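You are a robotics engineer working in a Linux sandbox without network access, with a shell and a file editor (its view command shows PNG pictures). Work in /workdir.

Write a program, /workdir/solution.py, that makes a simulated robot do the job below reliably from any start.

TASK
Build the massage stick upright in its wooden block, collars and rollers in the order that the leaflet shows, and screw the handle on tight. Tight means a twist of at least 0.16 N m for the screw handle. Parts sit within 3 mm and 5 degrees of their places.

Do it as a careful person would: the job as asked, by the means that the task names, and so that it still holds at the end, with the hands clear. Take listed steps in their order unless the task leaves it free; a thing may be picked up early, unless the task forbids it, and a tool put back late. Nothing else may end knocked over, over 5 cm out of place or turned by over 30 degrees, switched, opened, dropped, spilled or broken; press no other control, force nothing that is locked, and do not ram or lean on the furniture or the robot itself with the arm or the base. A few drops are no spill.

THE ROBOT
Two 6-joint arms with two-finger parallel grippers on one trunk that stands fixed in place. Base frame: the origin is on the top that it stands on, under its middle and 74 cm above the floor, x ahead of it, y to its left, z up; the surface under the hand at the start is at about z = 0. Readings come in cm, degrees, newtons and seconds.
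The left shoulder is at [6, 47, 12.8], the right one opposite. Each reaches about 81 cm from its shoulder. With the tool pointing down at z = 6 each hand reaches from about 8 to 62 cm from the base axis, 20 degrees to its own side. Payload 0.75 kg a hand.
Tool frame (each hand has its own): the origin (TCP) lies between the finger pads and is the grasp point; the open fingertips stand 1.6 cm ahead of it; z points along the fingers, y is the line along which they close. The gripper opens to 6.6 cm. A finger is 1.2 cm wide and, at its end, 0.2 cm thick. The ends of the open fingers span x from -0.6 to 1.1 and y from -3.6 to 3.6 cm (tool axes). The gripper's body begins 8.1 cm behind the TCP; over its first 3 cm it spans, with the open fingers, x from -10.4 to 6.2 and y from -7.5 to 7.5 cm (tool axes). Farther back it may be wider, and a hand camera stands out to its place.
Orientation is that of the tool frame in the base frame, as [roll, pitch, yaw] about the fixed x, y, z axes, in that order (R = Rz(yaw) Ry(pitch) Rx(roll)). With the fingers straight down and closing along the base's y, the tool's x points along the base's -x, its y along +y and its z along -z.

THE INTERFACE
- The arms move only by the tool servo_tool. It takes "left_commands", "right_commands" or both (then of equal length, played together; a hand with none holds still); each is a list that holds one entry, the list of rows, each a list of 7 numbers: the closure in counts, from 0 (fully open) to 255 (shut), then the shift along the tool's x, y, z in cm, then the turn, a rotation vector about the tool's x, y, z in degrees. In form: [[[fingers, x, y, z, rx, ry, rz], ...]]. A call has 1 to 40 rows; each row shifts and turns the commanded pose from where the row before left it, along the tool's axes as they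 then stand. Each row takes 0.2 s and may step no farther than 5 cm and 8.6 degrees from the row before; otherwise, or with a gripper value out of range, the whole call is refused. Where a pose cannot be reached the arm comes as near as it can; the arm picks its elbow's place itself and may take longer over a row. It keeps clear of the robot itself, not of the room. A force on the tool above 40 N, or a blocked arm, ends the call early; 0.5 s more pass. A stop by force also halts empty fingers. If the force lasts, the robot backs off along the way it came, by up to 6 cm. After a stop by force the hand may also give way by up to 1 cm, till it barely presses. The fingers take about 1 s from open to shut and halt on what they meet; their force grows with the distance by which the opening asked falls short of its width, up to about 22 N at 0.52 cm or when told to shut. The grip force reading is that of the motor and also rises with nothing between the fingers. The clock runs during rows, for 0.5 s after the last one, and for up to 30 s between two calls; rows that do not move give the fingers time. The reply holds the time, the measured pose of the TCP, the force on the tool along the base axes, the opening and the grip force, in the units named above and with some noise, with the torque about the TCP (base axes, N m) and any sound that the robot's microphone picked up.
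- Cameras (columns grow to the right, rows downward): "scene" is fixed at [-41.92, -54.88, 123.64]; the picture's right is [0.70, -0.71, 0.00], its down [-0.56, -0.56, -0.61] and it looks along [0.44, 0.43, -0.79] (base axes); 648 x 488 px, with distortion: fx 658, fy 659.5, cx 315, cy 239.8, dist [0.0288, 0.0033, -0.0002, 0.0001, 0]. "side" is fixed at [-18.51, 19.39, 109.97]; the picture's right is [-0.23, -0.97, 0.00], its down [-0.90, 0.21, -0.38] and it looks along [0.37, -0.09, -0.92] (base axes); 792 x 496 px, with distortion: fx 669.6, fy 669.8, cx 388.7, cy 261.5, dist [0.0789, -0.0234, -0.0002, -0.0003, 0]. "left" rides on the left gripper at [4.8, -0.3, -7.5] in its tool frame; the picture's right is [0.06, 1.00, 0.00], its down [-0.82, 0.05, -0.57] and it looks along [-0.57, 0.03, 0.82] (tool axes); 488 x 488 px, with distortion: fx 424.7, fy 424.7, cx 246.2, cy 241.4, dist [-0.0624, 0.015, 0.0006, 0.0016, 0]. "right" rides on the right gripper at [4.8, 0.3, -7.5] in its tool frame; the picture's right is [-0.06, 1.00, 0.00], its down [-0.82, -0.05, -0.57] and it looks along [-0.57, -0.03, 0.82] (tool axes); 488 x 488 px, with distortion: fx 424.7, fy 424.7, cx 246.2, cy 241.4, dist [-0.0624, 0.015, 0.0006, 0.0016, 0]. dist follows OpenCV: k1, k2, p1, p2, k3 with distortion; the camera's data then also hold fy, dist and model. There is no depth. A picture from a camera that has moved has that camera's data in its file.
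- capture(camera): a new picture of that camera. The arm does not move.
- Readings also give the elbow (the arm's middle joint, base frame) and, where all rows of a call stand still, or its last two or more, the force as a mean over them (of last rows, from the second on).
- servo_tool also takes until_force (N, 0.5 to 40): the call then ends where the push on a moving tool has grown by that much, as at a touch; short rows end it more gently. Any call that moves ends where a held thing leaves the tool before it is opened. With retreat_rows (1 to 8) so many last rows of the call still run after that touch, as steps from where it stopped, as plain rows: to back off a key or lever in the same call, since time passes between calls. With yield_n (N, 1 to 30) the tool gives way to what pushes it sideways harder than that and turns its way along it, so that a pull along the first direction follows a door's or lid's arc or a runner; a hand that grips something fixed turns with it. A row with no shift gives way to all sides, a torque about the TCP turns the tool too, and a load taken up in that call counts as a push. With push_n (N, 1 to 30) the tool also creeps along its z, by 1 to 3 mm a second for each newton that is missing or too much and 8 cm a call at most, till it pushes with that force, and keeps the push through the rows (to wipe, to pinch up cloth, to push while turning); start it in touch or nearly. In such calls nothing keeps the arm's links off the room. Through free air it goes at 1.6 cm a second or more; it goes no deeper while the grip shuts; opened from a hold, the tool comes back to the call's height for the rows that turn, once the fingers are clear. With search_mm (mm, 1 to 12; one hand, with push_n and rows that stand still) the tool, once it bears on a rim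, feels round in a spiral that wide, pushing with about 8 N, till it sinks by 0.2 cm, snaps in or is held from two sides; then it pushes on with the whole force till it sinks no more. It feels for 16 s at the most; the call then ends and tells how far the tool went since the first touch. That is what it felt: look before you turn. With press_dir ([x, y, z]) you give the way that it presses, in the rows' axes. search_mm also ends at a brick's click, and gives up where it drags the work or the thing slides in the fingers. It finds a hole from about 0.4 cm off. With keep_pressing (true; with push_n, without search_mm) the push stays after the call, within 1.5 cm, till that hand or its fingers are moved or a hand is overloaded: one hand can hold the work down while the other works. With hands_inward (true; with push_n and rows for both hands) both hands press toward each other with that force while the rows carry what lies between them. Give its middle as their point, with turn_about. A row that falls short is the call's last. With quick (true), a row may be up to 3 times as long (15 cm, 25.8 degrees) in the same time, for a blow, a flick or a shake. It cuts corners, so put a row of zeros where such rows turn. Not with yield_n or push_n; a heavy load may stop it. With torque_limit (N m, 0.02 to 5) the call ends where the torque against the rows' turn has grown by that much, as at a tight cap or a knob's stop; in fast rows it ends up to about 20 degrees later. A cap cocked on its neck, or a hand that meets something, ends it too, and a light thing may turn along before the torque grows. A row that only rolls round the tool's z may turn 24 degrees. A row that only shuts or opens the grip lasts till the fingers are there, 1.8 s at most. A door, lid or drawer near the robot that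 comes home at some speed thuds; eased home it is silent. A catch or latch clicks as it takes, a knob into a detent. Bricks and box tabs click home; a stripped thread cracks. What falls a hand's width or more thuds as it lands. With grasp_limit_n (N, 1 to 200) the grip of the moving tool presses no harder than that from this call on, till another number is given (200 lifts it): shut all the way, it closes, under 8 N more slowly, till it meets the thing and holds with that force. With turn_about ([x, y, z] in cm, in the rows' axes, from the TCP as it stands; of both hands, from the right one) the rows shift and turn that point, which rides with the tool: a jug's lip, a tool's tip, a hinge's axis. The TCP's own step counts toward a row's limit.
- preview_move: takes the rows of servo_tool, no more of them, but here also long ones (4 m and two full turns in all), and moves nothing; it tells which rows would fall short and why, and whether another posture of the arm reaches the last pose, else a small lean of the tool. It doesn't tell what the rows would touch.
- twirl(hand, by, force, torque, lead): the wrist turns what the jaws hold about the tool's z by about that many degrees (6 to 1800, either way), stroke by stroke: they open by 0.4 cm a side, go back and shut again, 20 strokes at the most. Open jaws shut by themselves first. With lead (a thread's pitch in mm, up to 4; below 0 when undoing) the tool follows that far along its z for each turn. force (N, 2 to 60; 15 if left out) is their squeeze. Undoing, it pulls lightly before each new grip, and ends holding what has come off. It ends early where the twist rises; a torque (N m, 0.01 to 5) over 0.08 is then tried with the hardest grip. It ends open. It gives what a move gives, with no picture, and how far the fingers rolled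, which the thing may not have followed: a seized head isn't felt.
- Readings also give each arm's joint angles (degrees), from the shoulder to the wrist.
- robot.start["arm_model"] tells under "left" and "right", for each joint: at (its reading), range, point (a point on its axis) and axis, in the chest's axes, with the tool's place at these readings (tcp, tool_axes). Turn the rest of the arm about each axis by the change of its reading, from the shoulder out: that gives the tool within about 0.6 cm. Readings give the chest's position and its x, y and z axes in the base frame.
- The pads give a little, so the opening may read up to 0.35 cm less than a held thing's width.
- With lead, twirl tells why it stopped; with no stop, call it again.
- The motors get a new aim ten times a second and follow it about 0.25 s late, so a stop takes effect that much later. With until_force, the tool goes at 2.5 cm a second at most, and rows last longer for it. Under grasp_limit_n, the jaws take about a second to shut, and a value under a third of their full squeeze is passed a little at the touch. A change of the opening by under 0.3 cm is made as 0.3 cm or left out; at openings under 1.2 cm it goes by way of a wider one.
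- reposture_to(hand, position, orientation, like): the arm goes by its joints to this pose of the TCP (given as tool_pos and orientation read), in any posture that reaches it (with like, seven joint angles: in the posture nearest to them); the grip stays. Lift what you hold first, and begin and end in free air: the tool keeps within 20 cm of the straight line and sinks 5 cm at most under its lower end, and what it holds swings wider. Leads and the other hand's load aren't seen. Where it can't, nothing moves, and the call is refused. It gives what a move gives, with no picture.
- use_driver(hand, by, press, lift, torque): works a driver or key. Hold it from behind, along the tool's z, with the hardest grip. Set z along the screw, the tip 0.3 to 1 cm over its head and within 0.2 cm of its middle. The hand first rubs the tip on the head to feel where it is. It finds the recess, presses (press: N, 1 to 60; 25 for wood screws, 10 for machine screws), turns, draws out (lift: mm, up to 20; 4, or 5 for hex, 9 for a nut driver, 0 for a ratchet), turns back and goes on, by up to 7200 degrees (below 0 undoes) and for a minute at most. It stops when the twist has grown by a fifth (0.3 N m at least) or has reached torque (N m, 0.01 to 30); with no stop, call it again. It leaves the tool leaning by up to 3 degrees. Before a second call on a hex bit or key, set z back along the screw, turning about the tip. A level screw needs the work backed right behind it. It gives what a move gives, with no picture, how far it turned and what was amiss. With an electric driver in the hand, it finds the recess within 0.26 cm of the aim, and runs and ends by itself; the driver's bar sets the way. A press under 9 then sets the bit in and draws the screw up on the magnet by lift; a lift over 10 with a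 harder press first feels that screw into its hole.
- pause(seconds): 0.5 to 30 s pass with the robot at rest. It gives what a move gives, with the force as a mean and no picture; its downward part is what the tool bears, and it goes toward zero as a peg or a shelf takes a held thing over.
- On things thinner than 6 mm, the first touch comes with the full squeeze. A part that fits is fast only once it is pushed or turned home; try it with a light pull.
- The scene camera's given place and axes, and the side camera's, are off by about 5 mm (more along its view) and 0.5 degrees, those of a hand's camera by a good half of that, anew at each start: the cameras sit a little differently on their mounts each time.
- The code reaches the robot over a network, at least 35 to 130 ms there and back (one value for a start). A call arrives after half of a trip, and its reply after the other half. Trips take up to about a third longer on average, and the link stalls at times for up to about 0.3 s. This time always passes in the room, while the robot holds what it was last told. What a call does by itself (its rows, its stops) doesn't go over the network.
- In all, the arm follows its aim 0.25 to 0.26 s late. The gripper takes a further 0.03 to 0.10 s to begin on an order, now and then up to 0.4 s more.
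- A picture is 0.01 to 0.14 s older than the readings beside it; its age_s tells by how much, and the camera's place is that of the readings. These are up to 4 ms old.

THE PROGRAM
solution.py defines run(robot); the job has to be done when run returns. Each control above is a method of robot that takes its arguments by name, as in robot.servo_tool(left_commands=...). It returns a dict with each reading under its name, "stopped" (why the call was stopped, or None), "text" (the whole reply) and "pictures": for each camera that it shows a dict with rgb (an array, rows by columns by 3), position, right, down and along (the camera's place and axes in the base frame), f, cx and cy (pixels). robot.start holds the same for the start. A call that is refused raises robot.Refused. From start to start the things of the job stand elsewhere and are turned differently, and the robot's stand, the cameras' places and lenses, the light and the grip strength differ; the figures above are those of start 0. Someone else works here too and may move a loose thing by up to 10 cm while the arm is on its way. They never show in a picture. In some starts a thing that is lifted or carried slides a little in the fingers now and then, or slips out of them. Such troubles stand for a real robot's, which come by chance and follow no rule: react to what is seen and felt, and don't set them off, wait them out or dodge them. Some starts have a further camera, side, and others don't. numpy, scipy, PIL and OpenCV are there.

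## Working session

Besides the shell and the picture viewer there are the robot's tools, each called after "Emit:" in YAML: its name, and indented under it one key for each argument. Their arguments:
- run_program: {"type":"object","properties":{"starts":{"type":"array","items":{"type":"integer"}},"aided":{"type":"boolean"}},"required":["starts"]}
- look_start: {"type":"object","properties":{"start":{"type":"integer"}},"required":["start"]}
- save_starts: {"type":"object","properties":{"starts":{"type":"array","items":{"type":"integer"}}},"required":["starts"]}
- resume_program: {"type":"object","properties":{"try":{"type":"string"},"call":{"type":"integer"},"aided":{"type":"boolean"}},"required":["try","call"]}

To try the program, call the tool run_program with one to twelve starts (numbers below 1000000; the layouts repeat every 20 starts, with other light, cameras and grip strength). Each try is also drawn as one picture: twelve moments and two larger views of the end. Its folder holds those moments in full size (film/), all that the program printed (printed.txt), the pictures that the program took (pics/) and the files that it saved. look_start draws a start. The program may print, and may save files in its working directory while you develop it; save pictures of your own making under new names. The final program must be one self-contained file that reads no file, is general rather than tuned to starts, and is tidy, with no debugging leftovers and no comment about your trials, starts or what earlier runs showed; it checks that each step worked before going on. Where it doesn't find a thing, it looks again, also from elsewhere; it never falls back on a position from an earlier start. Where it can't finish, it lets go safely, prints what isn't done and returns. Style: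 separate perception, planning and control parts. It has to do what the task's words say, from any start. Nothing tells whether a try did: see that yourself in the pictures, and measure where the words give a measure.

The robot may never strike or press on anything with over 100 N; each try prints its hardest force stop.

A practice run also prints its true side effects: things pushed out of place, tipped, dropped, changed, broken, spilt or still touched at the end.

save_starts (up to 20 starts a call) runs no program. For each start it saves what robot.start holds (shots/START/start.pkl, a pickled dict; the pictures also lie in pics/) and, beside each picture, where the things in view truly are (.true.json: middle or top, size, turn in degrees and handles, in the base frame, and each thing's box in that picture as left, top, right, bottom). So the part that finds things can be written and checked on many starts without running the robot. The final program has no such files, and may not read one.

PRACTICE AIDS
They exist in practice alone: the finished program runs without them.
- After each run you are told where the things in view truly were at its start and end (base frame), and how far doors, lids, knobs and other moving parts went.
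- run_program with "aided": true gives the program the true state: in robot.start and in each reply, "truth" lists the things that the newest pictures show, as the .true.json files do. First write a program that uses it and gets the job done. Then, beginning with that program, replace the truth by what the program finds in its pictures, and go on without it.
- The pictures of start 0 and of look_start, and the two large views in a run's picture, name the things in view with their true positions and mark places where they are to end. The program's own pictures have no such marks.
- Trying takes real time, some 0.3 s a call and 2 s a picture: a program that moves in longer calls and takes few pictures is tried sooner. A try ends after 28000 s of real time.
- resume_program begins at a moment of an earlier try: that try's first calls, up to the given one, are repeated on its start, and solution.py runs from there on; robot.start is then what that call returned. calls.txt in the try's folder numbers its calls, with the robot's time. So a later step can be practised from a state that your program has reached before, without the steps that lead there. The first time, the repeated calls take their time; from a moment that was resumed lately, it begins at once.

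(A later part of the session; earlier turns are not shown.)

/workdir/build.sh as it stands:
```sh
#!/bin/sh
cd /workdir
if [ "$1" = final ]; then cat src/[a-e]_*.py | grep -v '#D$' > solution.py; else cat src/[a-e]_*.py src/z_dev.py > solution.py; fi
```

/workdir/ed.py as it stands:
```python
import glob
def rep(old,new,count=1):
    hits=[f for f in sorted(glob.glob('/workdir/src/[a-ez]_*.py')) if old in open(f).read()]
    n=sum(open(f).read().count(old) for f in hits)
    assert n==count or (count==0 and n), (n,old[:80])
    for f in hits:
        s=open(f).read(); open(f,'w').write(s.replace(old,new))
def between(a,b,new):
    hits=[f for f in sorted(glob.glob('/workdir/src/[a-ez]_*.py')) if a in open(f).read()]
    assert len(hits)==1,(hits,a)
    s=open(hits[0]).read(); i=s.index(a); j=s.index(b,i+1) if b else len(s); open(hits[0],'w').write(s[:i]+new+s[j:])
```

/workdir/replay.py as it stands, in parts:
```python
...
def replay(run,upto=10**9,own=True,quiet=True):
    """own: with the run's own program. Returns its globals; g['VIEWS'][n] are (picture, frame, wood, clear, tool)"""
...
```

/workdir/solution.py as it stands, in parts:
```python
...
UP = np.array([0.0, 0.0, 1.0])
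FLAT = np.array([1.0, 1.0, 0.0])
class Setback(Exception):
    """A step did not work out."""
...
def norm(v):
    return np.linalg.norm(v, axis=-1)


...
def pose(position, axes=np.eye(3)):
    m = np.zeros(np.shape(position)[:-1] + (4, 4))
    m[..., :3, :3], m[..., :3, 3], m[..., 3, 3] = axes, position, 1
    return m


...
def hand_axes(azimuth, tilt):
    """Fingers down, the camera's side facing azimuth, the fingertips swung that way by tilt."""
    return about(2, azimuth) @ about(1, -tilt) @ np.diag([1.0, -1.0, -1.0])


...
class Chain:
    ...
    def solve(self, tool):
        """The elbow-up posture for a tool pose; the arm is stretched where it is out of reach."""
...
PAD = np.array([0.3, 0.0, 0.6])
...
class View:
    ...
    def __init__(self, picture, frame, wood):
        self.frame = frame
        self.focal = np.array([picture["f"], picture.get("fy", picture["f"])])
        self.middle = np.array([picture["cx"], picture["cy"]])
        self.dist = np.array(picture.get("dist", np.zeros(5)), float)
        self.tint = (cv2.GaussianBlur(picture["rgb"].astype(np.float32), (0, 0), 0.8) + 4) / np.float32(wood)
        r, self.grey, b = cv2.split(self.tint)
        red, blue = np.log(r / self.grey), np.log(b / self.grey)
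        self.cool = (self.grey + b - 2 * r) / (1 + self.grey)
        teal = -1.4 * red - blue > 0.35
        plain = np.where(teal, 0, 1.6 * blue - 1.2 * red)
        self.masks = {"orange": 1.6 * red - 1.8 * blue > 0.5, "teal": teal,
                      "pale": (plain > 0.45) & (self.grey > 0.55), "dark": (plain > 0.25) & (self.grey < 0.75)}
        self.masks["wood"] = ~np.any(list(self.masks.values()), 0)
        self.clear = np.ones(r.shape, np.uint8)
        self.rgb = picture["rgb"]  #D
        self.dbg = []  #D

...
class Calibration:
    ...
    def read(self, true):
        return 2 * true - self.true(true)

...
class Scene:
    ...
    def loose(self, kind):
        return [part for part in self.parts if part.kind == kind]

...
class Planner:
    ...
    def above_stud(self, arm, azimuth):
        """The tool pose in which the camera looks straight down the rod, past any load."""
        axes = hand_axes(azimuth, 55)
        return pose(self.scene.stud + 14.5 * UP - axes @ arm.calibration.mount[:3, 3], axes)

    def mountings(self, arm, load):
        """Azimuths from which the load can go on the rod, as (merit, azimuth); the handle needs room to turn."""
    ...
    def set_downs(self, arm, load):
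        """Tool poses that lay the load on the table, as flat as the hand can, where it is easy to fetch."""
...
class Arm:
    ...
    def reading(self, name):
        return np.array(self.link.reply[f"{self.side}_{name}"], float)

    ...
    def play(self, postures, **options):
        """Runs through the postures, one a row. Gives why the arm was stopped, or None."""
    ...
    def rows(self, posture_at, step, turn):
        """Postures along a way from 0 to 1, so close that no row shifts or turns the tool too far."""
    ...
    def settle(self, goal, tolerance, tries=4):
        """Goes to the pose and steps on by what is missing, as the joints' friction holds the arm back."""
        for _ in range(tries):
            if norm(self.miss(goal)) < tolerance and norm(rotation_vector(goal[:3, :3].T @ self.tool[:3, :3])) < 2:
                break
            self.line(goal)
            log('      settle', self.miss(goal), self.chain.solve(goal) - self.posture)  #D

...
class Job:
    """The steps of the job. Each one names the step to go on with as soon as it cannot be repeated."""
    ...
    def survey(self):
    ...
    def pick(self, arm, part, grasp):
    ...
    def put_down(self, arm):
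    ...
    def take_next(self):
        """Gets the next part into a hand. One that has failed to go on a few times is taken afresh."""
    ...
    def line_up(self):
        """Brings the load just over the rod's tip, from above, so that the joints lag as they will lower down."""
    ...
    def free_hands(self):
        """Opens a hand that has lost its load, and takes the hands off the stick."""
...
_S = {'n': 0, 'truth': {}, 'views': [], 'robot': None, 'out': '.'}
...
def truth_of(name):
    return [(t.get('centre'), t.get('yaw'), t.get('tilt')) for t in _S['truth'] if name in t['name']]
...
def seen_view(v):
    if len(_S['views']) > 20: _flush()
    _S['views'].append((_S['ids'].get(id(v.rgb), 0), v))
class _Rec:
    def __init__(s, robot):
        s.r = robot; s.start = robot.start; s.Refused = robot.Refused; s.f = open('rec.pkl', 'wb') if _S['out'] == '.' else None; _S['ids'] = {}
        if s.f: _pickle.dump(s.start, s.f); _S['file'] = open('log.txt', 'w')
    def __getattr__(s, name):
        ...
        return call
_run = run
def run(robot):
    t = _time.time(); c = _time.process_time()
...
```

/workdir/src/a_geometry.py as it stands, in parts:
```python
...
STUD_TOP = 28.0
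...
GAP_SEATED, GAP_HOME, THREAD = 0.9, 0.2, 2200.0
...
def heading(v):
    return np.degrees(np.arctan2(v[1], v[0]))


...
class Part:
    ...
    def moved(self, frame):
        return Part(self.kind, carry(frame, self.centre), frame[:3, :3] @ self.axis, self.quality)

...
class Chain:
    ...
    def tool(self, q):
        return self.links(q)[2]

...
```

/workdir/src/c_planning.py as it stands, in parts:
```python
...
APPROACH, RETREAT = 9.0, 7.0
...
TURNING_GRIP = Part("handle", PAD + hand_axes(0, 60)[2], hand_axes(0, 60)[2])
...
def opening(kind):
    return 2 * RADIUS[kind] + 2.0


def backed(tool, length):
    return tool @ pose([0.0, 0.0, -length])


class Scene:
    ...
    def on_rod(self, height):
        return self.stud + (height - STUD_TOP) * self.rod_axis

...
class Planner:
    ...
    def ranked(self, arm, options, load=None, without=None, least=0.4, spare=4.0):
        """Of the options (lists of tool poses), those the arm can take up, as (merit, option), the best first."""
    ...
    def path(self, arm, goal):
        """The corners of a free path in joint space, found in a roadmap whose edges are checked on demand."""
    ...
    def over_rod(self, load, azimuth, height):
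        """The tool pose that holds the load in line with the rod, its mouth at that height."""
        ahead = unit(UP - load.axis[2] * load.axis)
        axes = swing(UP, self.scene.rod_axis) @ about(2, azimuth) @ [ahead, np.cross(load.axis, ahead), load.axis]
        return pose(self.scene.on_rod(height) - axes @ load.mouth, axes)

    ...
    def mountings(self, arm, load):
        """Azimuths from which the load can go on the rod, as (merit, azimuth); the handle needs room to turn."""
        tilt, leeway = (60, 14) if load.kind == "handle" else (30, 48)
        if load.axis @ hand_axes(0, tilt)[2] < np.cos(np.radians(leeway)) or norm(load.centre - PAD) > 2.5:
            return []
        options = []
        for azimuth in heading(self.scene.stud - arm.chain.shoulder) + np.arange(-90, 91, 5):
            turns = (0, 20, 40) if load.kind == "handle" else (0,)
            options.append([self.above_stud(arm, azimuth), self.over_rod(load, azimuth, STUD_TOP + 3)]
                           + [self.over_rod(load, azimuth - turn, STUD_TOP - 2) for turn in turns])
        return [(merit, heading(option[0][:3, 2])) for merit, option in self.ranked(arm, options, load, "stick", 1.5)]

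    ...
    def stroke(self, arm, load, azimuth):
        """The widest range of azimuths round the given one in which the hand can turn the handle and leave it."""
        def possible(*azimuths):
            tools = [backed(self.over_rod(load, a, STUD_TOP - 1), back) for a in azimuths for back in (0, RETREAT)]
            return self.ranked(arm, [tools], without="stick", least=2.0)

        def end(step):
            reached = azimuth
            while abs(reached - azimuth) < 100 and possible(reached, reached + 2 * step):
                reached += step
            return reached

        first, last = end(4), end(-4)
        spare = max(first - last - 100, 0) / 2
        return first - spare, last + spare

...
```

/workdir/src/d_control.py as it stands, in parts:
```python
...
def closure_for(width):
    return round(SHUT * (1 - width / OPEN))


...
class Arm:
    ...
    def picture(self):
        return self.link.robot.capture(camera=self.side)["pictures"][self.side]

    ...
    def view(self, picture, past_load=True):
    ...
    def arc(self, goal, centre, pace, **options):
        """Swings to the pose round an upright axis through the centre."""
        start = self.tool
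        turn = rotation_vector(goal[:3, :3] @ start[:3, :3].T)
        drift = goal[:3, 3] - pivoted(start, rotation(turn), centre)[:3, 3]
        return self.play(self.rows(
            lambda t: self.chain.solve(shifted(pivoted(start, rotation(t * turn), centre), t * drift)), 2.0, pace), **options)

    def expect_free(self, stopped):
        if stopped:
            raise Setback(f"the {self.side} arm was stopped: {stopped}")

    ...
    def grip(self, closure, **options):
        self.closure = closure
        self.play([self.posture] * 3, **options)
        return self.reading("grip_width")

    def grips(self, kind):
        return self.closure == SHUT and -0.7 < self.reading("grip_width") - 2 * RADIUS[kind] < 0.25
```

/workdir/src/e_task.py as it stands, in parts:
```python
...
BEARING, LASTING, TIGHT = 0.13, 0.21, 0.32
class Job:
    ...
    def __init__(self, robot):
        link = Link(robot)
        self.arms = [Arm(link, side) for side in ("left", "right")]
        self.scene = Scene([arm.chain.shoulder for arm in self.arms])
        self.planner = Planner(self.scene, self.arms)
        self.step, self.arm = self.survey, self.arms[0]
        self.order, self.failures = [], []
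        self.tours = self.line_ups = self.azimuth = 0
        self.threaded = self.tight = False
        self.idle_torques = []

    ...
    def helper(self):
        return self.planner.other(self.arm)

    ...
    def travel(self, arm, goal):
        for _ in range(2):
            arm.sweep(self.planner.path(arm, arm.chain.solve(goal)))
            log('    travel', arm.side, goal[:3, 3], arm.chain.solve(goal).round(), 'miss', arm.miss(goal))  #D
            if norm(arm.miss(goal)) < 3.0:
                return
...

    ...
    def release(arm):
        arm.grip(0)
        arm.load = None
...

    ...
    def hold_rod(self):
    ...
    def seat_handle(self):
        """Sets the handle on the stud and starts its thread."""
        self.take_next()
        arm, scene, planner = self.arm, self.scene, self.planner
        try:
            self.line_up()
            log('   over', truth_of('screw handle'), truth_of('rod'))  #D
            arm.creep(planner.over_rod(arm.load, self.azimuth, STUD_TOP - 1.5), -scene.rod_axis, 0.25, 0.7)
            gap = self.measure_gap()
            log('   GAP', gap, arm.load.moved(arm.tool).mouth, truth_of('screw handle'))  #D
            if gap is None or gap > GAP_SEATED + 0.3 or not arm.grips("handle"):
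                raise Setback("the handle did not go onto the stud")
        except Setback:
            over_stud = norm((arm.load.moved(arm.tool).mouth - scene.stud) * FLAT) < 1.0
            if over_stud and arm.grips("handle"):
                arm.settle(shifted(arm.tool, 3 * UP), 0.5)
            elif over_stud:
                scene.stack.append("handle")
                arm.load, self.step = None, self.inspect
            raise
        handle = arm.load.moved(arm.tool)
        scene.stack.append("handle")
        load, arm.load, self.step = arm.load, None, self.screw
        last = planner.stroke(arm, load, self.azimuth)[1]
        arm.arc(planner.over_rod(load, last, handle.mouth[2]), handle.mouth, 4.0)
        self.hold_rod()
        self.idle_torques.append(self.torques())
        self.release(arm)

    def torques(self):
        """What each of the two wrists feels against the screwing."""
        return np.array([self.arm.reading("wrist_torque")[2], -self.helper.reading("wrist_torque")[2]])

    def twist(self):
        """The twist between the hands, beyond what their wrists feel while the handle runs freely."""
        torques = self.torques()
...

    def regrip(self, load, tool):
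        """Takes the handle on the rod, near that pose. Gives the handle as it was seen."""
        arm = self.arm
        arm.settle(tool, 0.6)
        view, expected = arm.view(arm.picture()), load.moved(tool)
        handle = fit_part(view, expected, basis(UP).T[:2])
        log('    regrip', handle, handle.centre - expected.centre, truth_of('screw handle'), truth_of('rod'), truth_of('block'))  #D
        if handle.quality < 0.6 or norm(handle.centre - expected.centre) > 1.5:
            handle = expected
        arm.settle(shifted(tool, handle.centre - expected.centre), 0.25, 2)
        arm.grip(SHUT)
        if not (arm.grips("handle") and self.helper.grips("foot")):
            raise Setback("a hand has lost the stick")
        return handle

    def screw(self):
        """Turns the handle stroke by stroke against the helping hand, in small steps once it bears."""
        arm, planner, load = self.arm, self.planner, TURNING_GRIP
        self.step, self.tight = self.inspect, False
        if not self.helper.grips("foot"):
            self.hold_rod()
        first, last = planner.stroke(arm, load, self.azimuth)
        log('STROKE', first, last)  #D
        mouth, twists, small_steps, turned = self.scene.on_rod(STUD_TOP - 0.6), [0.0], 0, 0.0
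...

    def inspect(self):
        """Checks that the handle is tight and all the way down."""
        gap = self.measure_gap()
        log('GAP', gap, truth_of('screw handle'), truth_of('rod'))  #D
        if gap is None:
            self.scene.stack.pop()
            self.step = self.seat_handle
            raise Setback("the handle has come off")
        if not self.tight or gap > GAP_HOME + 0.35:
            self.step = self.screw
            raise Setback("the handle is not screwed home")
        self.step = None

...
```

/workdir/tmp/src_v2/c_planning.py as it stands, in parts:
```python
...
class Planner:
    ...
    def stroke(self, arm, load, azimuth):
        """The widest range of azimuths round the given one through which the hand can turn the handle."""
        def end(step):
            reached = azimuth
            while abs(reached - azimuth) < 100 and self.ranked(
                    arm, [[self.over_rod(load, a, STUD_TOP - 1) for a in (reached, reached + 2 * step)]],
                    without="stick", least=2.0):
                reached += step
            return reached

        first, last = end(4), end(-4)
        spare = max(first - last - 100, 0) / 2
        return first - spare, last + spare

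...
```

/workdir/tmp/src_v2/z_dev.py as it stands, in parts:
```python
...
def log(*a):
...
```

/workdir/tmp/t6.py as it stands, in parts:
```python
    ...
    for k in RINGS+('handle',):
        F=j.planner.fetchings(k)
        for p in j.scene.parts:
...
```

```bash
cd /workdir && sed -i 's/F=j.planner.fetchings(k)/j.scene.mapped=True; F=j.planner.fetchings(j.scene.loose(k))/' tmp/t6.py && python3 tmp/t6.py | tail -20 & cd /workdir; cat > tmp/u4.py <<'E'
import sys; sys.path.insert(0,'.')
from replay import *
import io,contextlib
for s in sys.argv[1:]:
    b=io.StringIO()
    with contextlib.redirect_stdout(b): g=replay(f'016_start{s}',44,False,False)
    print(s,[l for l in b.getvalue().split('\n') if 'foot' in l or 'DIV' in l],len(g['JOB'].scene.parts))
E
python3 tmp/u4.py 20 21 22 24 25 27 28 29 30 31 33 36; wait
```

```text
0 cr7.0 cl7.0 sr7.0 sr6.1 rl7.1 rr7.1 kl7.2 kr7.1 h NONE [ 13.9 -35.9   1.7] [[], [3.1]] 2.9
1 cl6.9 cl7.2 sr6.6 sl7.1 rl6.9 rl6.9 kl7.1 kr6.9 hr6.1 az 142 [150.  90.] hold 28 [-57.  46.  80. -55.  90. 132.] 3.1
2 cr6.9 cl6.4 sr6.1 sl7.1 rl7.0 rr7.0 kl7.1 kr6.9 hr6.8 az 142 [150.  90.] hold 24 [-57.  46.  80. -55.  90. 132.] 2.8
3 cr7.1 cl7.1 sr6.6 sl6.4 rl7.0 rl6.5 kl6.7 kr7.1 hr5.5 az 151 [159.  91.] hold 20 [-60.  53.  66. -56.  92. 125.] 3.3
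4 cr6.5 cl7.1 sr4.9 sl7.1 rl6.8 rl6.9 kl6.8 kr6.3 hr6.8 az 132 [144.  92.] hold 24 [-53.  35. 101. -65.  75. 134.] 2.5
5 cl6.3 cl7.2 sr6.3 sl6.5 rl7.1 rr6.1 kl7.0 kr6.3 hr4.5 az 128 [140.  92.] hold 32 [-54.  40.  91. -52.  89. 138.] 2.8
6 cr5.6 cl6.0 sl6.2 sl7.1 rl6.6 rr6.4 kl6.4 kr6.3 hr5.1 az 128 [140.  92.] hold 25 [-109.   38.  108.   74.   83. -146.] 2.5
7 cr6.2 cl6.5 sr6.3 sl7.0 rl6.2 rr6.3 kl6.5 kr6.3 hr6.4 az 128 [140.  92.] hold 32 [-54.  40.  91. -52.  89. 138.] 2.6
8 cl6.8 cl6.7 sl7.0 sl6.3 rl6.7 rr6.2 kl6.4 kr6.2 hr6.1 az 128 [140.  92.] hold 29 [-54.  40.  91. -52.  89. 138.] 3.1
9 cl6.7 cl6.4 sr6.3 sl6.8 rl7.2 rl6.3 kl6.6 kr6.2 hr5.6 az 127 [139.  91.] hold 32 [-54.  40.  91. -52.  89. 138.] 2.9
10 cr7.0 cl7.0 sl6.5 sl7.2 rl6.9 rl7.0 kl7.0 kr7.0 hr6.8 az 151 [159.  91.] hold 18 [-59.  43.  85. -67.  74. 125.] 2.9
11 cr6.3 cl7.2 sr6.3 sl7.0 rl7.1 rr6.2 kl7.1 kr6.3 hr5.1 az 127 [139.  91.] hold 32 [-52.  36.  99. -58.  82. 137.] 2.6
12 cr7.1 cl6.9 sr7.2 sl6.9 rl7.1 rr7.0 kl7.1 kr7.1 hr6.8 az 151 [159.  91.] hold 21 [-60.  53.  66. -56.  92. 125.] 3.1
13 cr6.3 cl7.0 sr6.4 sl7.2 rl7.1 rl6.8 kl6.9 kr6.2 hr5.4 az 127 [139.  91.] hold 36 [-50.  43.  98. -65.  91. 143.] 2.8
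14 cr7.1 cl7.1 sr6.5 sl6.9 rl7.1 rr7.0 kl6.9 kr6.5 hr6.5 az 151 [159.  91.] hold 23 [-57.  53.  75. -70.  90. 131.] 3.4
15 cl7.1 cr6.1 sr7.1 sl6.9 rl6.0 rr6.3 kl7.1 kr7.1 hr5.7 az 151 [159.  91.] hold 19 [-60.  53.  67. -56.  92. 125.] 2.9
16 cl6.3 cl7.2 sr6.4 sl7.0 rl6.0 rl7.0 kl6.9 kr6.3 hl6.6 az -9 [ -5. -69.] hold 18 [  65.   52.   68.   71.   64. -112.] 2.7
17 cl6.7 cl6.9 sr6.9 sl6.6 rl5.9 rr6.6 kl6.6 kr6.7 hr3.3 az 142 [150.  94.] hold 26 [-57.  46.  80. -55.  90. 132.] 3.2
18 cr6.3 cl6.3 sl6.3 sl6.7 rl7.1 rr6.2 kl7.1 kl6.2 hr6.4 az 128 [140.  92.] hold 25 [-109.   38.  108.   74.   83. -146.] 2.8
19 cr6.5 cl6.8 sr6.4 sl7.0 rl7.0 rr5.7 kl7.2 kr6.5 hr5.9 az 132 [144.  92.] hold 31 [-52.  45.  93. -67.  91. 140.] 2.9
20 ['[44] foot 0.95 [14.2  5.4  0. ] 0.42', '[44]   foot foot[13.04  4.86  7.4 ][0. 0. 1.]q1.00 0.00'] 9
21 ['[44] foot 0.96 [13.4  5.4  0. ] 0.35', '[44]   foot foot[13.17  4.99  7.4 ][0. 0. 1.]q1.00 0.00'] 9
22 ['[44] foot 0.94 [13.4  5.4  0. ] 0.41', '[44]   foot foot[13.24  4.88  7.4 ][0. 0. 1.]q1.00 0.00'] 9
24 ['[44] foot 0.96 [13.4 10.2  0. ] 0.57', '[44]   foot foot[13.54 10.25  7.4 ][0. 0. 1.]q1.00 0.00'] 9
25 ['[44] foot 0.95 [12.6  9.4  0. ] 0.33', '[44]   foot foot[13.44  9.99  7.4 ][0. 0. 1.]q1.00 0.00'] 9
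27 ['[44] foot 0.95 [11.8  9.4  0. ] 0.44', '[44]   foot foot[12.63  9.91  7.4 ][0. 0. 1.]q1.00 0.00'] 9
28 ['[44] foot 0.95 [12.6  9.4  0. ] 0.37', '[44]   foot foot[13.21  9.9   7.4 ][0. 0. 1.]q1.00 87.00'] 9
29 ['[44] foot 0.96 [11.8  9.4  0. ] 0.42', '[44]   foot foot[12.73 10.06  7.4 ][0. 0. 1.]q1.00 87.00'] 9
30 ['[44] foot 0.94 [14.2 -0.2  0. ] 0.44', '[44]   foot foot[13.36  0.04  7.4 ][0. 0. 1.]q1.00 0.00'] 9
31 ['[44] foot 0.96 [14.2  9.4  0. ] 0.56', '[44]   foot foot[13.45  9.68  7.4 ][0. 0. 1.]q1.00 0.00'] 9
33 ['[44] foot 0.96 [12.6  9.4  0. ] 0.50', '[44]   foot foot[13.72 10.02  7.4 ][0. 0. 1.]q1.00 3.00'] 9
36 ['[44] foot 0.96 [11.8  9.4  0. ] 0.41', '[44]   foot foot[12.93 10.04  7.4 ][0. 0. 1.]q1.00 0.00'] 9
```

```bash
cd /workdir && grep -h STROKE runs/01[57]*/log.txt; python3 - <<'E'
from ed import *
between('''        """The widest range of azimuths round the given one in which''','        first, last = end(4)','''        """The widest range of azimuths round the given one through which the hand can turn the handle."""
        def end(step):
            reached = azimuth
            while abs(reached - azimuth) < 100 and self.ranked(
                    arm, [[self.over_rod(load, a, STUD_TOP - 1) for a in (reached, reached + 2 * step)]],
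                    without="stick", least=2.0):
                reached += step
            return reached

''')
rep('''                           + [self.over_rod(load, azimuth - turn, STUD_TOP - 2) for turn in turns])''','''                           + [backed(self.over_rod(load, azimuth, STUD_TOP - 2), RETREAT)]
                           + [self.over_rod(load, azimuth - turn, STUD_TOP - 2) for turn in turns])''')
rep('''        self.idle_torques.append(self.torques())
        self.release(arm)
''','''        self.idle_torques.append(self.torques())
        self.swing_back(load, handle.mouth, self.azimuth)
        self.release(arm)

    def swing_back(self, load, mouth, azimuth):
        """Opens the fingers and takes them round the handle."""
        self.arm.grip(closure_for(opening("handle")))
        self.arm.expect_free(self.arm.arc(self.planner.over_rod(load, azimuth, mouth[2]), mouth, 8.0))
''')
between('    def screw(self):','    def inspect','''    def turn(self, mouth, azimuth, last):
        """One stroke, in small steps once the handle bears."""
        arm = self.arm
        while azimuth > last + 4 and self.turning:
            aim, guard = (azimuth - 3, {}) if self.small_steps else (last, {"torque_limit": LASTING})
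            pace = 7.0 if self.turned < 0.8 * THREAD else 3.5
            bears = arm.arc(self.planner.over_rod(TURNING_GRIP, aim, mouth[2]), mouth, pace, **guard)
            self.twists.append(self.twist())
            self.tight = not bears and (self.twists[-1] > TIGHT or min(self.twists[-7:]) > LASTING)
            self.small_steps = 8 if bears or self.twists[-1] > BEARING else max(self.small_steps - 1, 0)
            reached = aim + (heading(arm.tool[:3, 2]) - aim + 180) % 360 - 180
            self.turned, azimuth = self.turned + max(azimuth - reached, 10), reached

    @property
    def turning(self):
        return not self.tight and self.turned < 1.6 * THREAD

    def screw(self):
        """Turns the handle stroke by stroke against the helping hand."""
        arm, planner, load, azimuth = self.arm, self.planner, TURNING_GRIP, self.azimuth
        self.step, self.tight, self.twists, self.turned = self.inspect, False, [0.0], 0.0
        if not self.helper.grips("foot"):
            self.hold_rod()
        first, last = planner.stroke(arm, load, azimuth)
        log('STROKE', first, last)  #D
        mouth = self.scene.on_rod(STUD_TOP - 0.6)
        self.travel(arm, backed(planner.over_rod(load, azimuth, mouth[2]), RETREAT))
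        while self.turning:
            mouth = self.regrip(planner.over_rod(load, azimuth, mouth[2])).mouth
            self.turn(mouth, azimuth, last)
            azimuth = first if self.turning else self.azimuth
            self.swing_back(load, mouth, azimuth)
        log('TURNED', self.turned, self.tight)  #D
        self.release(arm)
        self.release(self.helper)

''')
rep('def regrip(self, load, tool):','def regrip(self, tool):')
rep('arm.view(arm.picture()), load.moved(tool)','arm.view(arm.picture()), TURNING_GRIP.moved(tool)')
rep('''        self.tours = self.line_ups = self.azimuth = 0
''','''        self.tours = self.line_ups = self.azimuth = self.turned = self.small_steps = 0
''')
rep('self.idle_torques = []','self.idle_torques, self.twists = [], []')
E
./build.sh; python3 tmp/t6.py | tail -20
```

```text
[390] STROKE 171.30 87.30
[433] STROKE 143.80 91.80
[451] STROKE 159.08 91.08
[399] STROKE 170.08 90.08
[457] STROKE 6.78 -69.22
0 cr7.0 cl7.0 sr7.0 sr6.1 rl7.1 rr7.1 kl7.2 kr7.1 h NONE [ 13.9 -35.9   1.7] [[], [3.1]] 3.2
1 cl6.9 cl7.2 sr6.6 sl7.1 rl6.9 rl6.9 kl7.1 kr6.9 hr6.1 az 142 [158.  90.] hold 28 [-57.  46.  80. -55.  90. 132.] 3.1
2 cr6.9 cl6.4 sr6.1 sl7.1 rl6.9 rr7.0 kl7.1 kr6.9 hr6.8 az 142 [158.  90.] hold 24 [-57.  46.  80. -55.  90. 132.] 3.2
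3 cr7.1 cl7.1 sr6.5 sl6.4 rl7.0 rl6.5 kl6.7 kr7.1 hr5.5 az 146 [174.  90.] hold 20 [-60.  53.  66. -56.  92. 125.] 3.1
4 cr6.5 cl7.1 sr4.9 sl7.1 rl6.8 rl6.8 kl6.8 kr6.3 hr6.8 az 132 [152.  92.] hold 24 [-53.  35. 101. -65.  75. 134.] 2.7
5 cl6.3 cl7.2 sr6.3 sl6.5 rl7.1 rr6.1 kl7.0 kr6.3 hr4.5 az 128 [144.  92.] hold 32 [-54.  40.  91. -52.  89. 138.] 3.0
6 cr5.6 cl6.0 sl6.2 sl7.1 rl6.6 rr6.4 kl6.4 kr6.3 hr5.1 az 128 [144.  92.] hold 25 [-109.   38.  108.   74.   83. -146.] 2.6
7 cr6.2 cl6.5 sr6.3 sl7.0 rl6.2 rr6.3 kl6.5 kr6.3 hr6.4 az 128 [144.  92.] hold 32 [-54.  40.  91. -52.  89. 138.] 2.8
8 cl6.8 cl6.7 sl7.0 sl6.3 rl6.7 rr6.2 kl6.4 kr6.2 hr6.1 az 128 [144.  92.] hold 29 [-54.  40.  91. -52.  89. 138.] 3.1
9 cl6.6 cl6.4 sr6.3 sl6.8 rl7.2 rl6.3 kl6.5 kr6.2 hr5.6 az 127 [143.  91.] hold 32 [-54.  40.  91. -52.  89. 138.] 3.1
10 cr7.0 cl7.0 sl6.5 sl7.2 rl6.9 rl7.0 kl7.0 kr7.0 hr6.8 az 146 [174.  90.] hold 18 [-59.  43.  85. -67.  74. 125.] 3.0
11 cr6.3 cl7.2 sr6.3 sl7.0 rl7.1 rr6.2 kl7.1 kr6.3 hr5.1 az 127 [143.  91.] hold 32 [-52.  36.  99. -58.  82. 137.] 2.8
12 cr7.1 cl6.9 sr7.2 sl6.9 rl7.1 rr7.0 kl7.1 kr7.1 hr6.8 az 146 [174.  90.] hold 21 [-60.  53.  66. -56.  92. 125.] 3.2
13 cr6.3 cl7.0 sr6.4 sl7.1 rl7.1 rl6.8 kl6.9 kr6.2 hr5.4 az 127 [143.  91.] hold 36 [-50.  43.  98. -65.  91. 143.] 2.9
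14 cr7.1 cl7.1 sr6.5 sl6.9 rl7.1 rr7.0 kl6.9 kr6.5 hr6.5 az 146 [174.  90.] hold 23 [-57.  53.  75. -70.  90. 131.] 3.0
15 cl7.1 cr6.1 sr7.1 sl6.9 rl6.0 rr6.3 kl7.1 kr7.1 hr5.7 az 146 [174.  90.] hold 19 [-60.  53.  67. -56.  92. 125.] 3.1
16 cl6.3 cl7.2 sr6.4 sl7.0 rl6.0 rl7.0 kl6.9 kr6.3 hl6.6 az -14 [  6. -70.] hold 18 [  65.   52.   68.   71.   64. -112.] 2.9
17 cl6.7 cl6.9 sr6.9 sl6.6 rl5.9 rr6.6 kl6.6 kr6.7 hr3.3 az 142 [158.  94.] hold 26 [-57.  46.  80. -55.  90. 132.] 3.1
18 cr6.3 cl6.3 sl6.3 sl6.7 rl7.1 rr6.2 kl7.1 kl6.1 hr6.4 az 128 [144.  92.] hold 25 [-109.   38.  108.   74.   83. -146.] 3.0
19 cr6.5 cl6.8 sr6.4 sl7.0 rl7.0 rr5.7 kl7.2 kr6.5 hr5.9 az 132 [152.  92.] hold 31 [-52.  45.  93. -67.  91. 140.] 3.1
```

```bash
cd /workdir && python3 - <<'E'
from ed import *
rep('''    _S['views'].append((_S['ids'].get(id(v.rgb), 0), v))
''','''    n = _S['ids'].get(id(v.rgb), 0); _S['views'].append((n, v)); j = _S.get('job')
    if _S.get('vf') and j and hasattr(j, 'scene'):
        a = min(j.arms, key=lambda a: norm(a.tool[:3, 3] - v.tool[:3, 3])); L = a.load; sc = j.scene
        _pickle.dump((n, v.frame, v.wood, np.packbits(v.clear), v.tool, dict(stud=sc.stud, foot=sc.foot and sc.foot.centre, stack=list(sc.stack), leaflet=sc.leaflet, plate=sc.plate,
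            parts=[(p.kind, p.centre, p.axis, p.quality) for p in sc.parts], errors=[b.calibration.errors for b in j.arms],
            load=L and (L.kind, L.centre, L.axis), width=float(a.reading('grip_width')), closure=a.closure, truth=_S['truth'])), _S['vf']); _S['vf'].flush()
''')
rep("_S['file'] = open('log.txt', 'w')","_S['file'] = open('log.txt', 'w'); _S['vf'] = open('views.pkl', 'wb')")
rep('''        self.rgb = picture["rgb"]  #D
''','''        self.rgb, self.wood = picture["rgb"], wood  #D
''')
rep('''_run = run
''','''_init = Job.__init__
def _init2(s, r): _S['job'] = s; _init(s, r)
Job.__init__ = _init2
def _scenario(name):
    rnd = np.random.default_rng(_START)
    def attempt(j, f, n=8):
        for _ in range(n):
            try: return f()
            except Setback as e:
                log('SETBACK', e)
                with suppress(Setback): j.free_hands()
        raise Setback('dev: gave up')
    def drop(j):
        a = j.arm; az = j.planner.mountings(a, a.load)[0][1]; c = j.planner.path(a, a.chain.solve(j.planner.above_stud(a, az)))
        P = [q for x, y in zip(c, c[1:]) for q in a.rows(lambda t: x + t * (y - x), 3.0, 7.5)]
        k = int(rnd.uniform(.3, 1) * (len(P) - 3)); a.play(P[:k]); a.closure = 0; a.play(P[k:k + 3]); kind = a.load.kind; a.load = None
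        j.arms[0].link.robot.pause(seconds=2); a.picture(); log('DROPPED', kind, a.tool[:3, 3], truth_of(kind if kind != 'handle' else 'screw'))
    def lay(j):
        a = j.arm; t = next(j.planner.set_downs(a, a.load)); p = t[:3, 3] * FLAT + 3.6 * UP
        t = j.planner.ranked(a, [[pose(p + 5 * UP, hand_axes(z, -46)), pose(p, hand_axes(z, -46))] for z in range(0, 360, 20)], a.load)[0][1]
        j.travel(a, t[0]); a.settle(t[1], .4); kind = a.load.kind; j.release(a); a.picture(); log('LAID', kind, truth_of(kind))
    def rings(j):
        j.survey(); j.order = ['knobbly', 'smooth', 'ribbed', 'collar', 'smooth', 'knobbly', 'ribbed', 'collar', 'handle']
        for k in range(4):
            for how in name:
                attempt(j, j.take_next); (drop if how == 'd' else lay)(j)
            j.step = j.thread
            while len(j.scene.stack) == k: attempt(j, lambda: j.step())
    def handle(j):
        j.survey(); j.order = ['handle'] + j.order[:-1]
        for tilt in (10, -15, -43):
            attempt(j, j.take_next); attempt(j, j.line_up); j.put_down(j.arm)
            p = j.scene.loose('handle')[0]; ax = hand_axes(heading(p.axis), tilt); g = pose(p.centre - p.axis - ax @ PAD, ax)
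            for a in [a for a in j.arms if j.planner.ranked(a, [[backed(g, 9), g]], without=p)][:1]:
                j.pick(a, p, g); log('SWUNG', a.load); a.load = TURNING_GRIP.moved(np.eye(4))
                attempt(j, lambda: (j.take_next(), j.line_up())); j.put_down(j.arm)
            attempt(j, j.take_next); drop(j)
        attempt(j, j.take_next)
    Job.build = handle if name == 'h' else rings
try: _START = int(_os.getcwd().split('start')[-1])
except ValueError: _START = int(_os.environ.get('START', -1))
_SCENARIOS = {1000: 'h', 1017: 'h', 1001: 'dd', 1005: 'dl', 1006: 'dl'}
if _START in _SCENARIOS: _scenario(_SCENARIOS[_START])
_run = run
''')
E
./build.sh; python3 -c "
exec(open('/workdir/solution.py').read())"; (while true; do echo $(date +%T) $(free -m | sed -n 2p) $(ps aux --sort=-rss | awk 'NR>1&&NR<5{printf "%d ", $6/1024}'); sleep 60; done > tmp/mem.log 2>&1 &)
```

```text
(no output)
```

Emit:
run_program:
  starts: [1000,1017,1001,1005,1006]
  aided: true

```text
start 1000: the program ran to its end; ended at 257 s after 172 calls; force stops 0; side effects: none; picture: runs/018_start1000/film.png
truly, at the start (base frame, cm): end collar middle [38.4, -13.8, 0.5], turned 105.0 degrees; knobbly roller middle [15.4, 31.5, 1.2], turned 176.0 degrees; smooth roller middle [28.8, -5.5, 1.2], turned 106.0 degrees; ribbed roller middle [0.8, 28.0, 1.2], turned 111.0 degrees; ribbed roller middle [17.0, -14.5, 1.2], turned 128.0 degrees; smooth roller middle [24.4, 5.5, 1.2], turned 12.0 degrees; knobbly roller middle [12.1, -24.2, 1.2], turned 117.0 degrees; end collar middle [-4.4, 20.4, 0.5], turned -7.0 degrees; screw handle middle [13.9, -35.9, 1.7], turned 169.0 degrees; leaflet middle [45.6, 22.0, 13.3], turned -98.0 degrees
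truly, at the end (base frame, cm): end collar middle [38.4, -13.8, 0.5], turned 105.0 degrees; knobbly roller middle [15.4, 31.5, 1.2], turned 176.0 degrees; smooth roller middle [28.8, -5.5, 1.2], turned 106.0 degrees; ribbed roller middle [0.8, 28.0, 1.2], turned 111.0 degrees; ribbed roller middle [17.0, -14.5, 1.2], turned 128.0 degrees; smooth roller middle [24.4, 5.5, 1.2], turned 12.0 degrees; knobbly roller middle [12.1, -24.2, 1.2], turned 117.0 degrees; end collar middle [-4.4, 20.4, 0.5], turned -7.0 degrees; screw handle middle [13.9, -35.9, 1.7], turned 169.0 degrees; leaflet middle [45.6, 22.0, 13.3], turned -98.0 degrees; handled rod middle [13.5, 5.0, 14.6], turned -90.0 degrees
and 1.0 degrees)
[108] TEXT right hand out of reach, approached as far as the arm can: row 1 (row 1: the arm would meet the robot's body; short by 1.7 cm and 1.0 degrees)
[109] TEXT right hand out of reach, approached as far as the arm can: row 1 (row 1: the arm would meet the robot's body; short by 1.7 cm and 1.0 degrees)
[120] SETBACK the fingers missed the handle
[124] TEXT right hand out of reach, approached as far as the arm can: row 3 (row 3: the arm would meet the robot's body; short by 1.3 cm and 0.0 degrees)
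[125] TEXT right hand out of reach, approached as far as the arm can: row 1 (row 1: the arm would meet the robot's body; short by 1.5 cm and 0.0 degrees)
[126] TEXT right hand out of reach, approached as far as the arm can: row 1 (row 1: the arm would meet the robot's body; short by 1.5 cm and 0.0 degrees)
[127] TEXT right hand out of reach, approached as far as the arm can: row 1 (row 1: the arm would meet the robot's body; short by 1.5 cm and 0.0 degrees)
[138] SETBACK the fingers missed the handle
[142] TEXT right hand out of reach, approached as far as the arm can: row 2 (row 2: the arm would meet the robot's body; short by 1.5 cm and 0.0 degrees)
[143] TEXT right hand out of reach, approached as far as the arm can: row 1 (row 1: the arm would meet the robot's body; short by 1.6 cm and 0.0 degrees)
[144] TEXT right hand out of reach, approached as far as the arm can: row 1 (row 1: the arm would meet the robot's body; short by 1.6 cm and 0.0 degrees)
[145] TEXT right hand out of reach, approached as far as the arm can: row 1 (row 1: the arm would meet the robot's body; short by 1.6 cm and 0.0 degrees)
[155] SETBACK the fingers missed the handle
[159] TEXT right hand out of reach, approached as far as the arm can: row 1 (row 1: the arm would meet the robot's body; short by 0.5 cm and 0.0 degrees)
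[160] TEXT right hand out of reach, approached as far as the arm can: row 1 (row 1: the arm would meet the robot's body; short by 1.8 cm and 0.0 degrees)
[161] TEXT right hand out of reach, approached as far as the arm can: row 1 (row 1: the arm would meet the robot's body; short by 1.7 cm and 0.0 degrees)
[162] TEXT right hand out of reach, approached as far as the arm can: row 1 (row 1: the arm would meet the robot's body; short by 1.8 cm and 0.0 degrees)
[171] SETBACK the fingers missed the handle
[172] SETBACK no handle is in sight and in reach
Not done: dev: gave up. On the rod: nothing. The handle is not tight.
[172] END real 231.31 cpu 27.28

start 1017: the program ran to its end; ended at 173 s after 105 calls; force stops 0; side effects: none; picture: runs/018_start1017/film.png
truly, at the start (base frame, cm): end collar middle [22.7, 17.3, 0.5], turned 23.0 degrees; knobbly roller middle [13.7, 27.2, 1.2], turned 93.0 degrees; smooth roller middle [2.5, -31.1, 1.2], turned -24.0 degrees; ribbed roller middle [1.1, 8.8, 1.2], turned 139.0 degrees; ribbed roller middle [11.6, -8.2, 1.2], turned -165.0 degrees; smooth roller middle [14.8, 20.2, 1.2], turned -148.0 degrees; knobbly roller middle [22.2, -5.2, 1.2], turned -160.0 degrees; end collar middle [3.9, 18.9, 0.5], turned -152.0 degrees; screw handle middle [29.2, -21.0, 1.7], turned 38.0 degrees; leaflet middle [43.2, 26.1, 13.3], turned -76.0 degrees
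truly, at the end (base frame, cm): end collar middle [22.7, 17.3, 0.5], turned 23.0 degrees; knobbly roller middle [13.7, 27.2, 1.2], turned 93.0 degrees; smooth roller middle [2.5, -31.1, 1.2], turned -24.0 degrees; ribbed roller middle [1.1, 8.8, 1.2], turned 139.0 degrees; ribbed roller middle [11.6, -8.2, 1.2], turned -165.0 degrees; smooth roller middle [14.8, 20.2, 1.2], turned -148.0 degrees; knobbly roller middle [22.2, -5.2, 1.2], turned -160.0 degrees; end collar middle [3.9, 18.9, 0.5], turned -152.0 degrees; screw handle middle [23.7, 32.2, 1.7], turned 156.0 degrees; leaflet middle [43.2, 26.1, 13.3], turned -76.0 degrees; handled rod middle [13.5, 5.0, 14.6], turned -90.0 degrees
[48] ORDER cksrrskch
Not done: a move was refused: row 1 steps farther than a row can; nothing moved. On the rod: nothing. The handle is not tight.
[104] END real 191.44 cpu 26.23

start 1001: the program crashed; ended at 286 s after 175 calls; force stops 0; side effects: ms knobbly1 on the floor; picture: runs/018_start1001/film.png
truly, at the start (base frame, cm): end collar middle [3.9, 13.0, 0.5], turned -55.0 degrees; knobbly roller middle [-2.9, 28.9, 1.2], turned 17.0 degrees; smooth roller middle [25.1, -7.8, 1.2], turned -16.0 degrees; ribbed roller middle [12.8, 18.1, 1.2], turned -96.0 degrees; ribbed roller middle [27.6, 8.7, 1.2], turned 119.0 degrees; smooth roller middle [7.3, 28.6, 1.2], turned 178.0 degrees; knobbly roller middle [2.3, -31.0, 1.2], turned 158.0 degrees; end collar middle [19.5, 28.2, 0.5], turned -143.0 degrees; screw handle middle [17.4, -12.7, 1.7], turned -130.0 degrees; leaflet middle [44.6, 32.4, 13.3], turned -82.0 degrees; handled rod middle [13.5, 5.0, 14.6], turned -90.0 degrees; wooden block middle [13.5, 5.0, 2.3], turned -90.0 degrees
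truly, at the end (base frame, cm): end collar middle [3.9, 13.0, 0.5], turned -55.0 degrees; knobbly roller middle [-130.9, 24.3, -71.9], turned -171.0 degrees; smooth roller middle [25.1, -7.8, 1.2], turned -16.0 degrees; ribbed roller middle [12.8, 18.1, 1.2], turned -96.0 degrees; ribbed roller middle [27.6, 8.7, 1.2], turned 119.0 degrees; smooth roller middle [7.3, 28.6, 1.2], turned 178.0 degrees; knobbly roller middle [2.3, -31.0, 1.2], turned 158.0 degrees; end collar middle [19.5, 28.2, 0.5], turned -143.0 degrees; screw handle middle [17.4, -12.7, 1.7], turned -130.0 degrees; leaflet middle [44.6, 32.4, 13.3], turned -82.0 degrees
[46] ORDER cksrrskch
[61] DROPPED knobbly [ 2.38  6.79 31.6 ] [([-129.9, 24.5, -71.9], -171.0, 90), ([2.3, -31.0, 1.2], 158.0, 0)]
[175] END real 287.37 cpu 56.06
Traceback (most recent call last):
  File "solution.py", line 1814, in run
    try: _run(_Rec(robot))
         ~~~~^^^^^^^^^^^^^
  File "solution.py", line 1712, in run
    job.build()
    ~~~~~~~~~^^
  File "solution.py", line 1793, in rings
    attempt(j, j.take_next); (drop if how == 'd' else lay)(j)
    ~~~~~~~^^^^^^^^^^^^^^^^
  File "solution.py", line 1775, in attempt
    try: return f()
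                ~^^
  File "solution.py", line 1453, in take_next
    self.search()
    ~~~~~~~~~~~^^
  File "solution.py", line 1368, in search
    spots = spots[~scene.shows(view, spots)]
                   ~~~~~~~~~~~^^^^^^^^^^^^^
  File "solution.py", line 823, in shows
    return sample(self.screen(view).clear, view.project(spots[:, None] + lathe([(0, 1.5), (0, 5)], 8))).min(1) > 0.5
           ~~~~~~^^^^^^^^^^^^^^^^^^^^^^^^^^^^^^^^^^^^^^^^^^^^^^^^^^^^^^^^^^^^^^^^^^^^^^^^^^^^^^^^^^^^^^
  File "solution.py", line 270, in sample
    return np.concatenate(runs).reshape(np.shape(pixels)[:-1] + image.shape[2:])
           ~~~~~~~~~~~~~~^^^^^^
ValueError: need at least one array to concatenate

start 1005: the program crashed; ended at 723 s after 429 calls; force stops 0; side effects: ms ribbed1 on the floor; picture: runs/018_start1005/film.png
truly, at the start (base frame, cm): end collar middle [20.2, -13.0, 0.5], turned -9.0 degrees; knobbly roller middle [22.7, 21.2, 1.2], turned -91.0 degrees; smooth roller middle [9.9, -12.3, 1.2], turned 179.0 degrees; ribbed roller middle [1.0, 24.2, 1.2], turned -125.0 degrees; ribbed roller middle [18.1, -1.8, 1.2], turned 77.0 degrees; smooth roller middle [26.1, 8.0, 1.2], turned -19.0 degrees; knobbly roller middle [10.3, -25.9, 1.2], turned 109.0 degrees; end collar middle [23.7, 39.9, 0.5], turned -117.0 degrees; screw handle middle [11.2, -33.3, 1.7], turned 2.0 degrees; leaflet middle [46.7, 25.0, 13.3], turned -97.0 degrees
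truly, at the end (base frame, cm): end collar middle [20.2, -13.0, 0.5], turned -9.0 degrees; knobbly roller middle [13.5, 10.0, 11.4], turned -47.0 degrees; smooth roller middle [13.5, 10.0, 13.8], turned -163.0 degrees; ribbed roller middle [-7.8, -96.8, -71.9], turned 108.0 degrees; ribbed roller middle [18.1, -1.8, 1.2], turned 77.0 degrees; smooth roller middle [32.9, -26.8, 2.1], turned -76.0 degrees; knobbly roller middle [10.3, -25.9, 1.2], turned 109.0 degrees; end collar middle [23.7, 39.9, 0.5], turned -117.0 degrees; screw handle middle [11.2, -33.3, 1.7], turned 2.0 degrees; leaflet middle [46.8, 25.0, 13.3], turned -97.0 degrees
[48] ORDER cksrrskch
[63] DROPPED knobbly [22.89  7.26 21.81] [([8.2, 28.3, 1.2], -172.0, 180), ([10.3, -25.9, 1.2], 109.0, 0)]
[84] LAID knobbly [([28.7, -1.8, 2.1], 171.0, 90), ([10.3, -25.9, 1.2], 109.0, 0)]
[134] SETBACK the smooth is no longer where it was
[150] DROPPED smooth [17.99  8.14 33.06] [([9.9, -12.3, 1.2], 179.0, 0), ([32.6, -25.7, 2.1], -76.0, 90)]
[241] LAID smooth [([33.1, -5.9, 1.2], 150.0, 180), ([32.9, -26.8, 2.1], -76.0, 90)]
[294] DROPPED ribbed [ 1.35 11.22 32.07] [([-13.0, -80.5, -71.9], -72.0, 90), ([18.1, -1.8, 1.2], 77.0, 0)]
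[429] END real 626.72 cpu 88.13
Traceback (most recent call last):
  File "solution.py", line 1814, in run
    try: _run(_Rec(robot))
         ~~~~^^^^^^^^^^^^^
  File "solution.py", line 1712, in run
    job.build()
    ~~~~~~~~~^^
  File "solution.py", line 1793, in rings
    attempt(j, j.take_next); (drop if how == 'd' else lay)(j)
    ~~~~~~~^^^^^^^^^^^^^^^^
  File "solution.py", line 1775, in attempt
    try: return f()
                ~^^
  File "solution.py", line 1453, in take_next
    self.search()
    ~~~~~~~~~~~^^
  File "solution.py", line 1368, in search
    spots = spots[~scene.shows(view, spots)]
                   ~~~~~~~~~~~^^^^^^^^^^^^^
  File "solution.py", line 823, in shows
    return sample(self.screen(view).clear, view.project(spots[:, None] + lathe([(0, 1.5), (0, 5)], 8))).min(1) > 0.5
           ~~~~~~^^^^^^^^^^^^^^^^^^^^^^^^^^^^^^^^^^^^^^^^^^^^^^^^^^^^^^^^^^^^^^^^^^^^^^^^^^^^^^^^^^^^^^
  File "solution.py", line 270, in sample
    return np.concatenate(runs).reshape(np.shape(pixels)[:-1] + image.shape[2:])
           ~~~~~~~~~~~~~~^^^^^^
ValueError: need at least one array to concatenate

start 1006: the program crashed; ended at 701 s after 421 calls; force stops 0; side effects: ms smooth2 on the floor; picture: runs/018_start1006/film.png
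truly, at the start (base frame, cm): end collar middle [9.3, -15.8, 0.5], turned 76.0 degrees; knobbly roller middle [19.3, 32.3, 1.2], turned -70.0 degrees; smooth roller middle [17.7, -3.4, 1.2], turned -2.0 degrees; ribbed roller middle [12.7, 31.1, 1.2], turned -175.0 degrees; ribbed roller middle [22.7, -31.8, 1.2], turned -177.0 degrees; smooth roller middle [-0.9, 31.4, 1.2], turned -53.0 degrees; knobbly roller middle [9.5, -25.3, 1.2], turned 11.0 degrees; end collar middle [1.2, 8.6, 0.5], turned -157.0 degrees; screw handle middle [10.9, -9.7, 1.7], turned -2.0 degrees; leaflet middle [38.8, 27.8, 13.3], turned -95.0 degrees
truly, at the end (base frame, cm): end collar middle [9.3, -15.8, 0.5], turned 76.0 degrees; knobbly roller middle [27.3, 15.2, 2.1], turned -93.0 degrees; smooth roller middle [17.7, -3.4, 1.2], turned -2.0 degrees; ribbed roller middle [12.7, 31.1, 1.2], turned -175.0 degrees; ribbed roller middle [22.7, -31.8, 1.2], turned -177.0 degrees; smooth roller middle [-36.0, 18.4, -72.8], turned -171.0 degrees; knobbly roller middle [13.5, 10.0, 11.4], turned -41.0 degrees; end collar middle [1.2, 8.6, 0.5], turned -157.0 degrees; screw handle middle [10.9, -9.7, 1.7], turned -2.0 degrees; leaflet middle [38.8, 27.8, 13.3], turned -95.0 degrees
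[46] ORDER cksrrskch
[63] DROPPED knobbly [23.15 14.1  29.3 ] [([27.3, 15.2, 2.1], -93.0, 55), ([9.5, -25.3, 1.2], 11.0, 0)]
[191] LAID knobbly [([27.3, 15.2, 2.1], -93.0, 55), ([29.1, -3.0, 2.9], 71.0, 78)]
[298] DROPPED smooth [-4.15 19.41 24.75] [([17.7, -3.4, 1.2], -2.0, 0), ([-36.0, 18.4, -72.8], -171.0, 0)]
[421] END real 634.06 cpu 111.37
Traceback (most recent call last):
  File "solution.py", line 1814, in run
    try: _run(_Rec(robot))
         ~~~~^^^^^^^^^^^^^
  File "solution.py", line 1712, in run
    job.build()
    ~~~~~~~~~^^
  File "solution.py", line 1793, in rings
    attempt(j, j.take_next); (drop if how == 'd' else lay)(j)
    ~~~~~~~^^^^^^^^^^^^^^^^
  File "solution.py", line 1775, in attempt
    try: return f()
                ~^^
  File "solution.py", line 1453, in take_next
    self.search()
    ~~~~~~~~~~~^^
  File "solution.py", line 1368, in search
    spots = spots[~scene.shows(view, spots)]
                   ~~~~~~~~~~~^^^^^^^^^^^^^
  File "solution.py", line 823, in shows
    return sample(self.screen(view).clear, view.project(spots[:, None] + lathe([(0, 1.5), (0, 5)], 8))).min(1) > 0.5
           ~~~~~~^^^^^^^^^^^^^^^^^^^^^^^^^^^^^^^^^^^^^^^^^^^^^^^^^^^^^^^^^^^^^^^^^^^^^^^^^^^^^^^^^^^^^^
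  File "solution.py", line 270, in sample
    return np.concatenate(runs).reshape(np.shape(pixels)[:-1] + image.shape[2:])
           ~~~~~~~~~~~~~~^^^^^^
ValueError: need at least one array to concatenate
```

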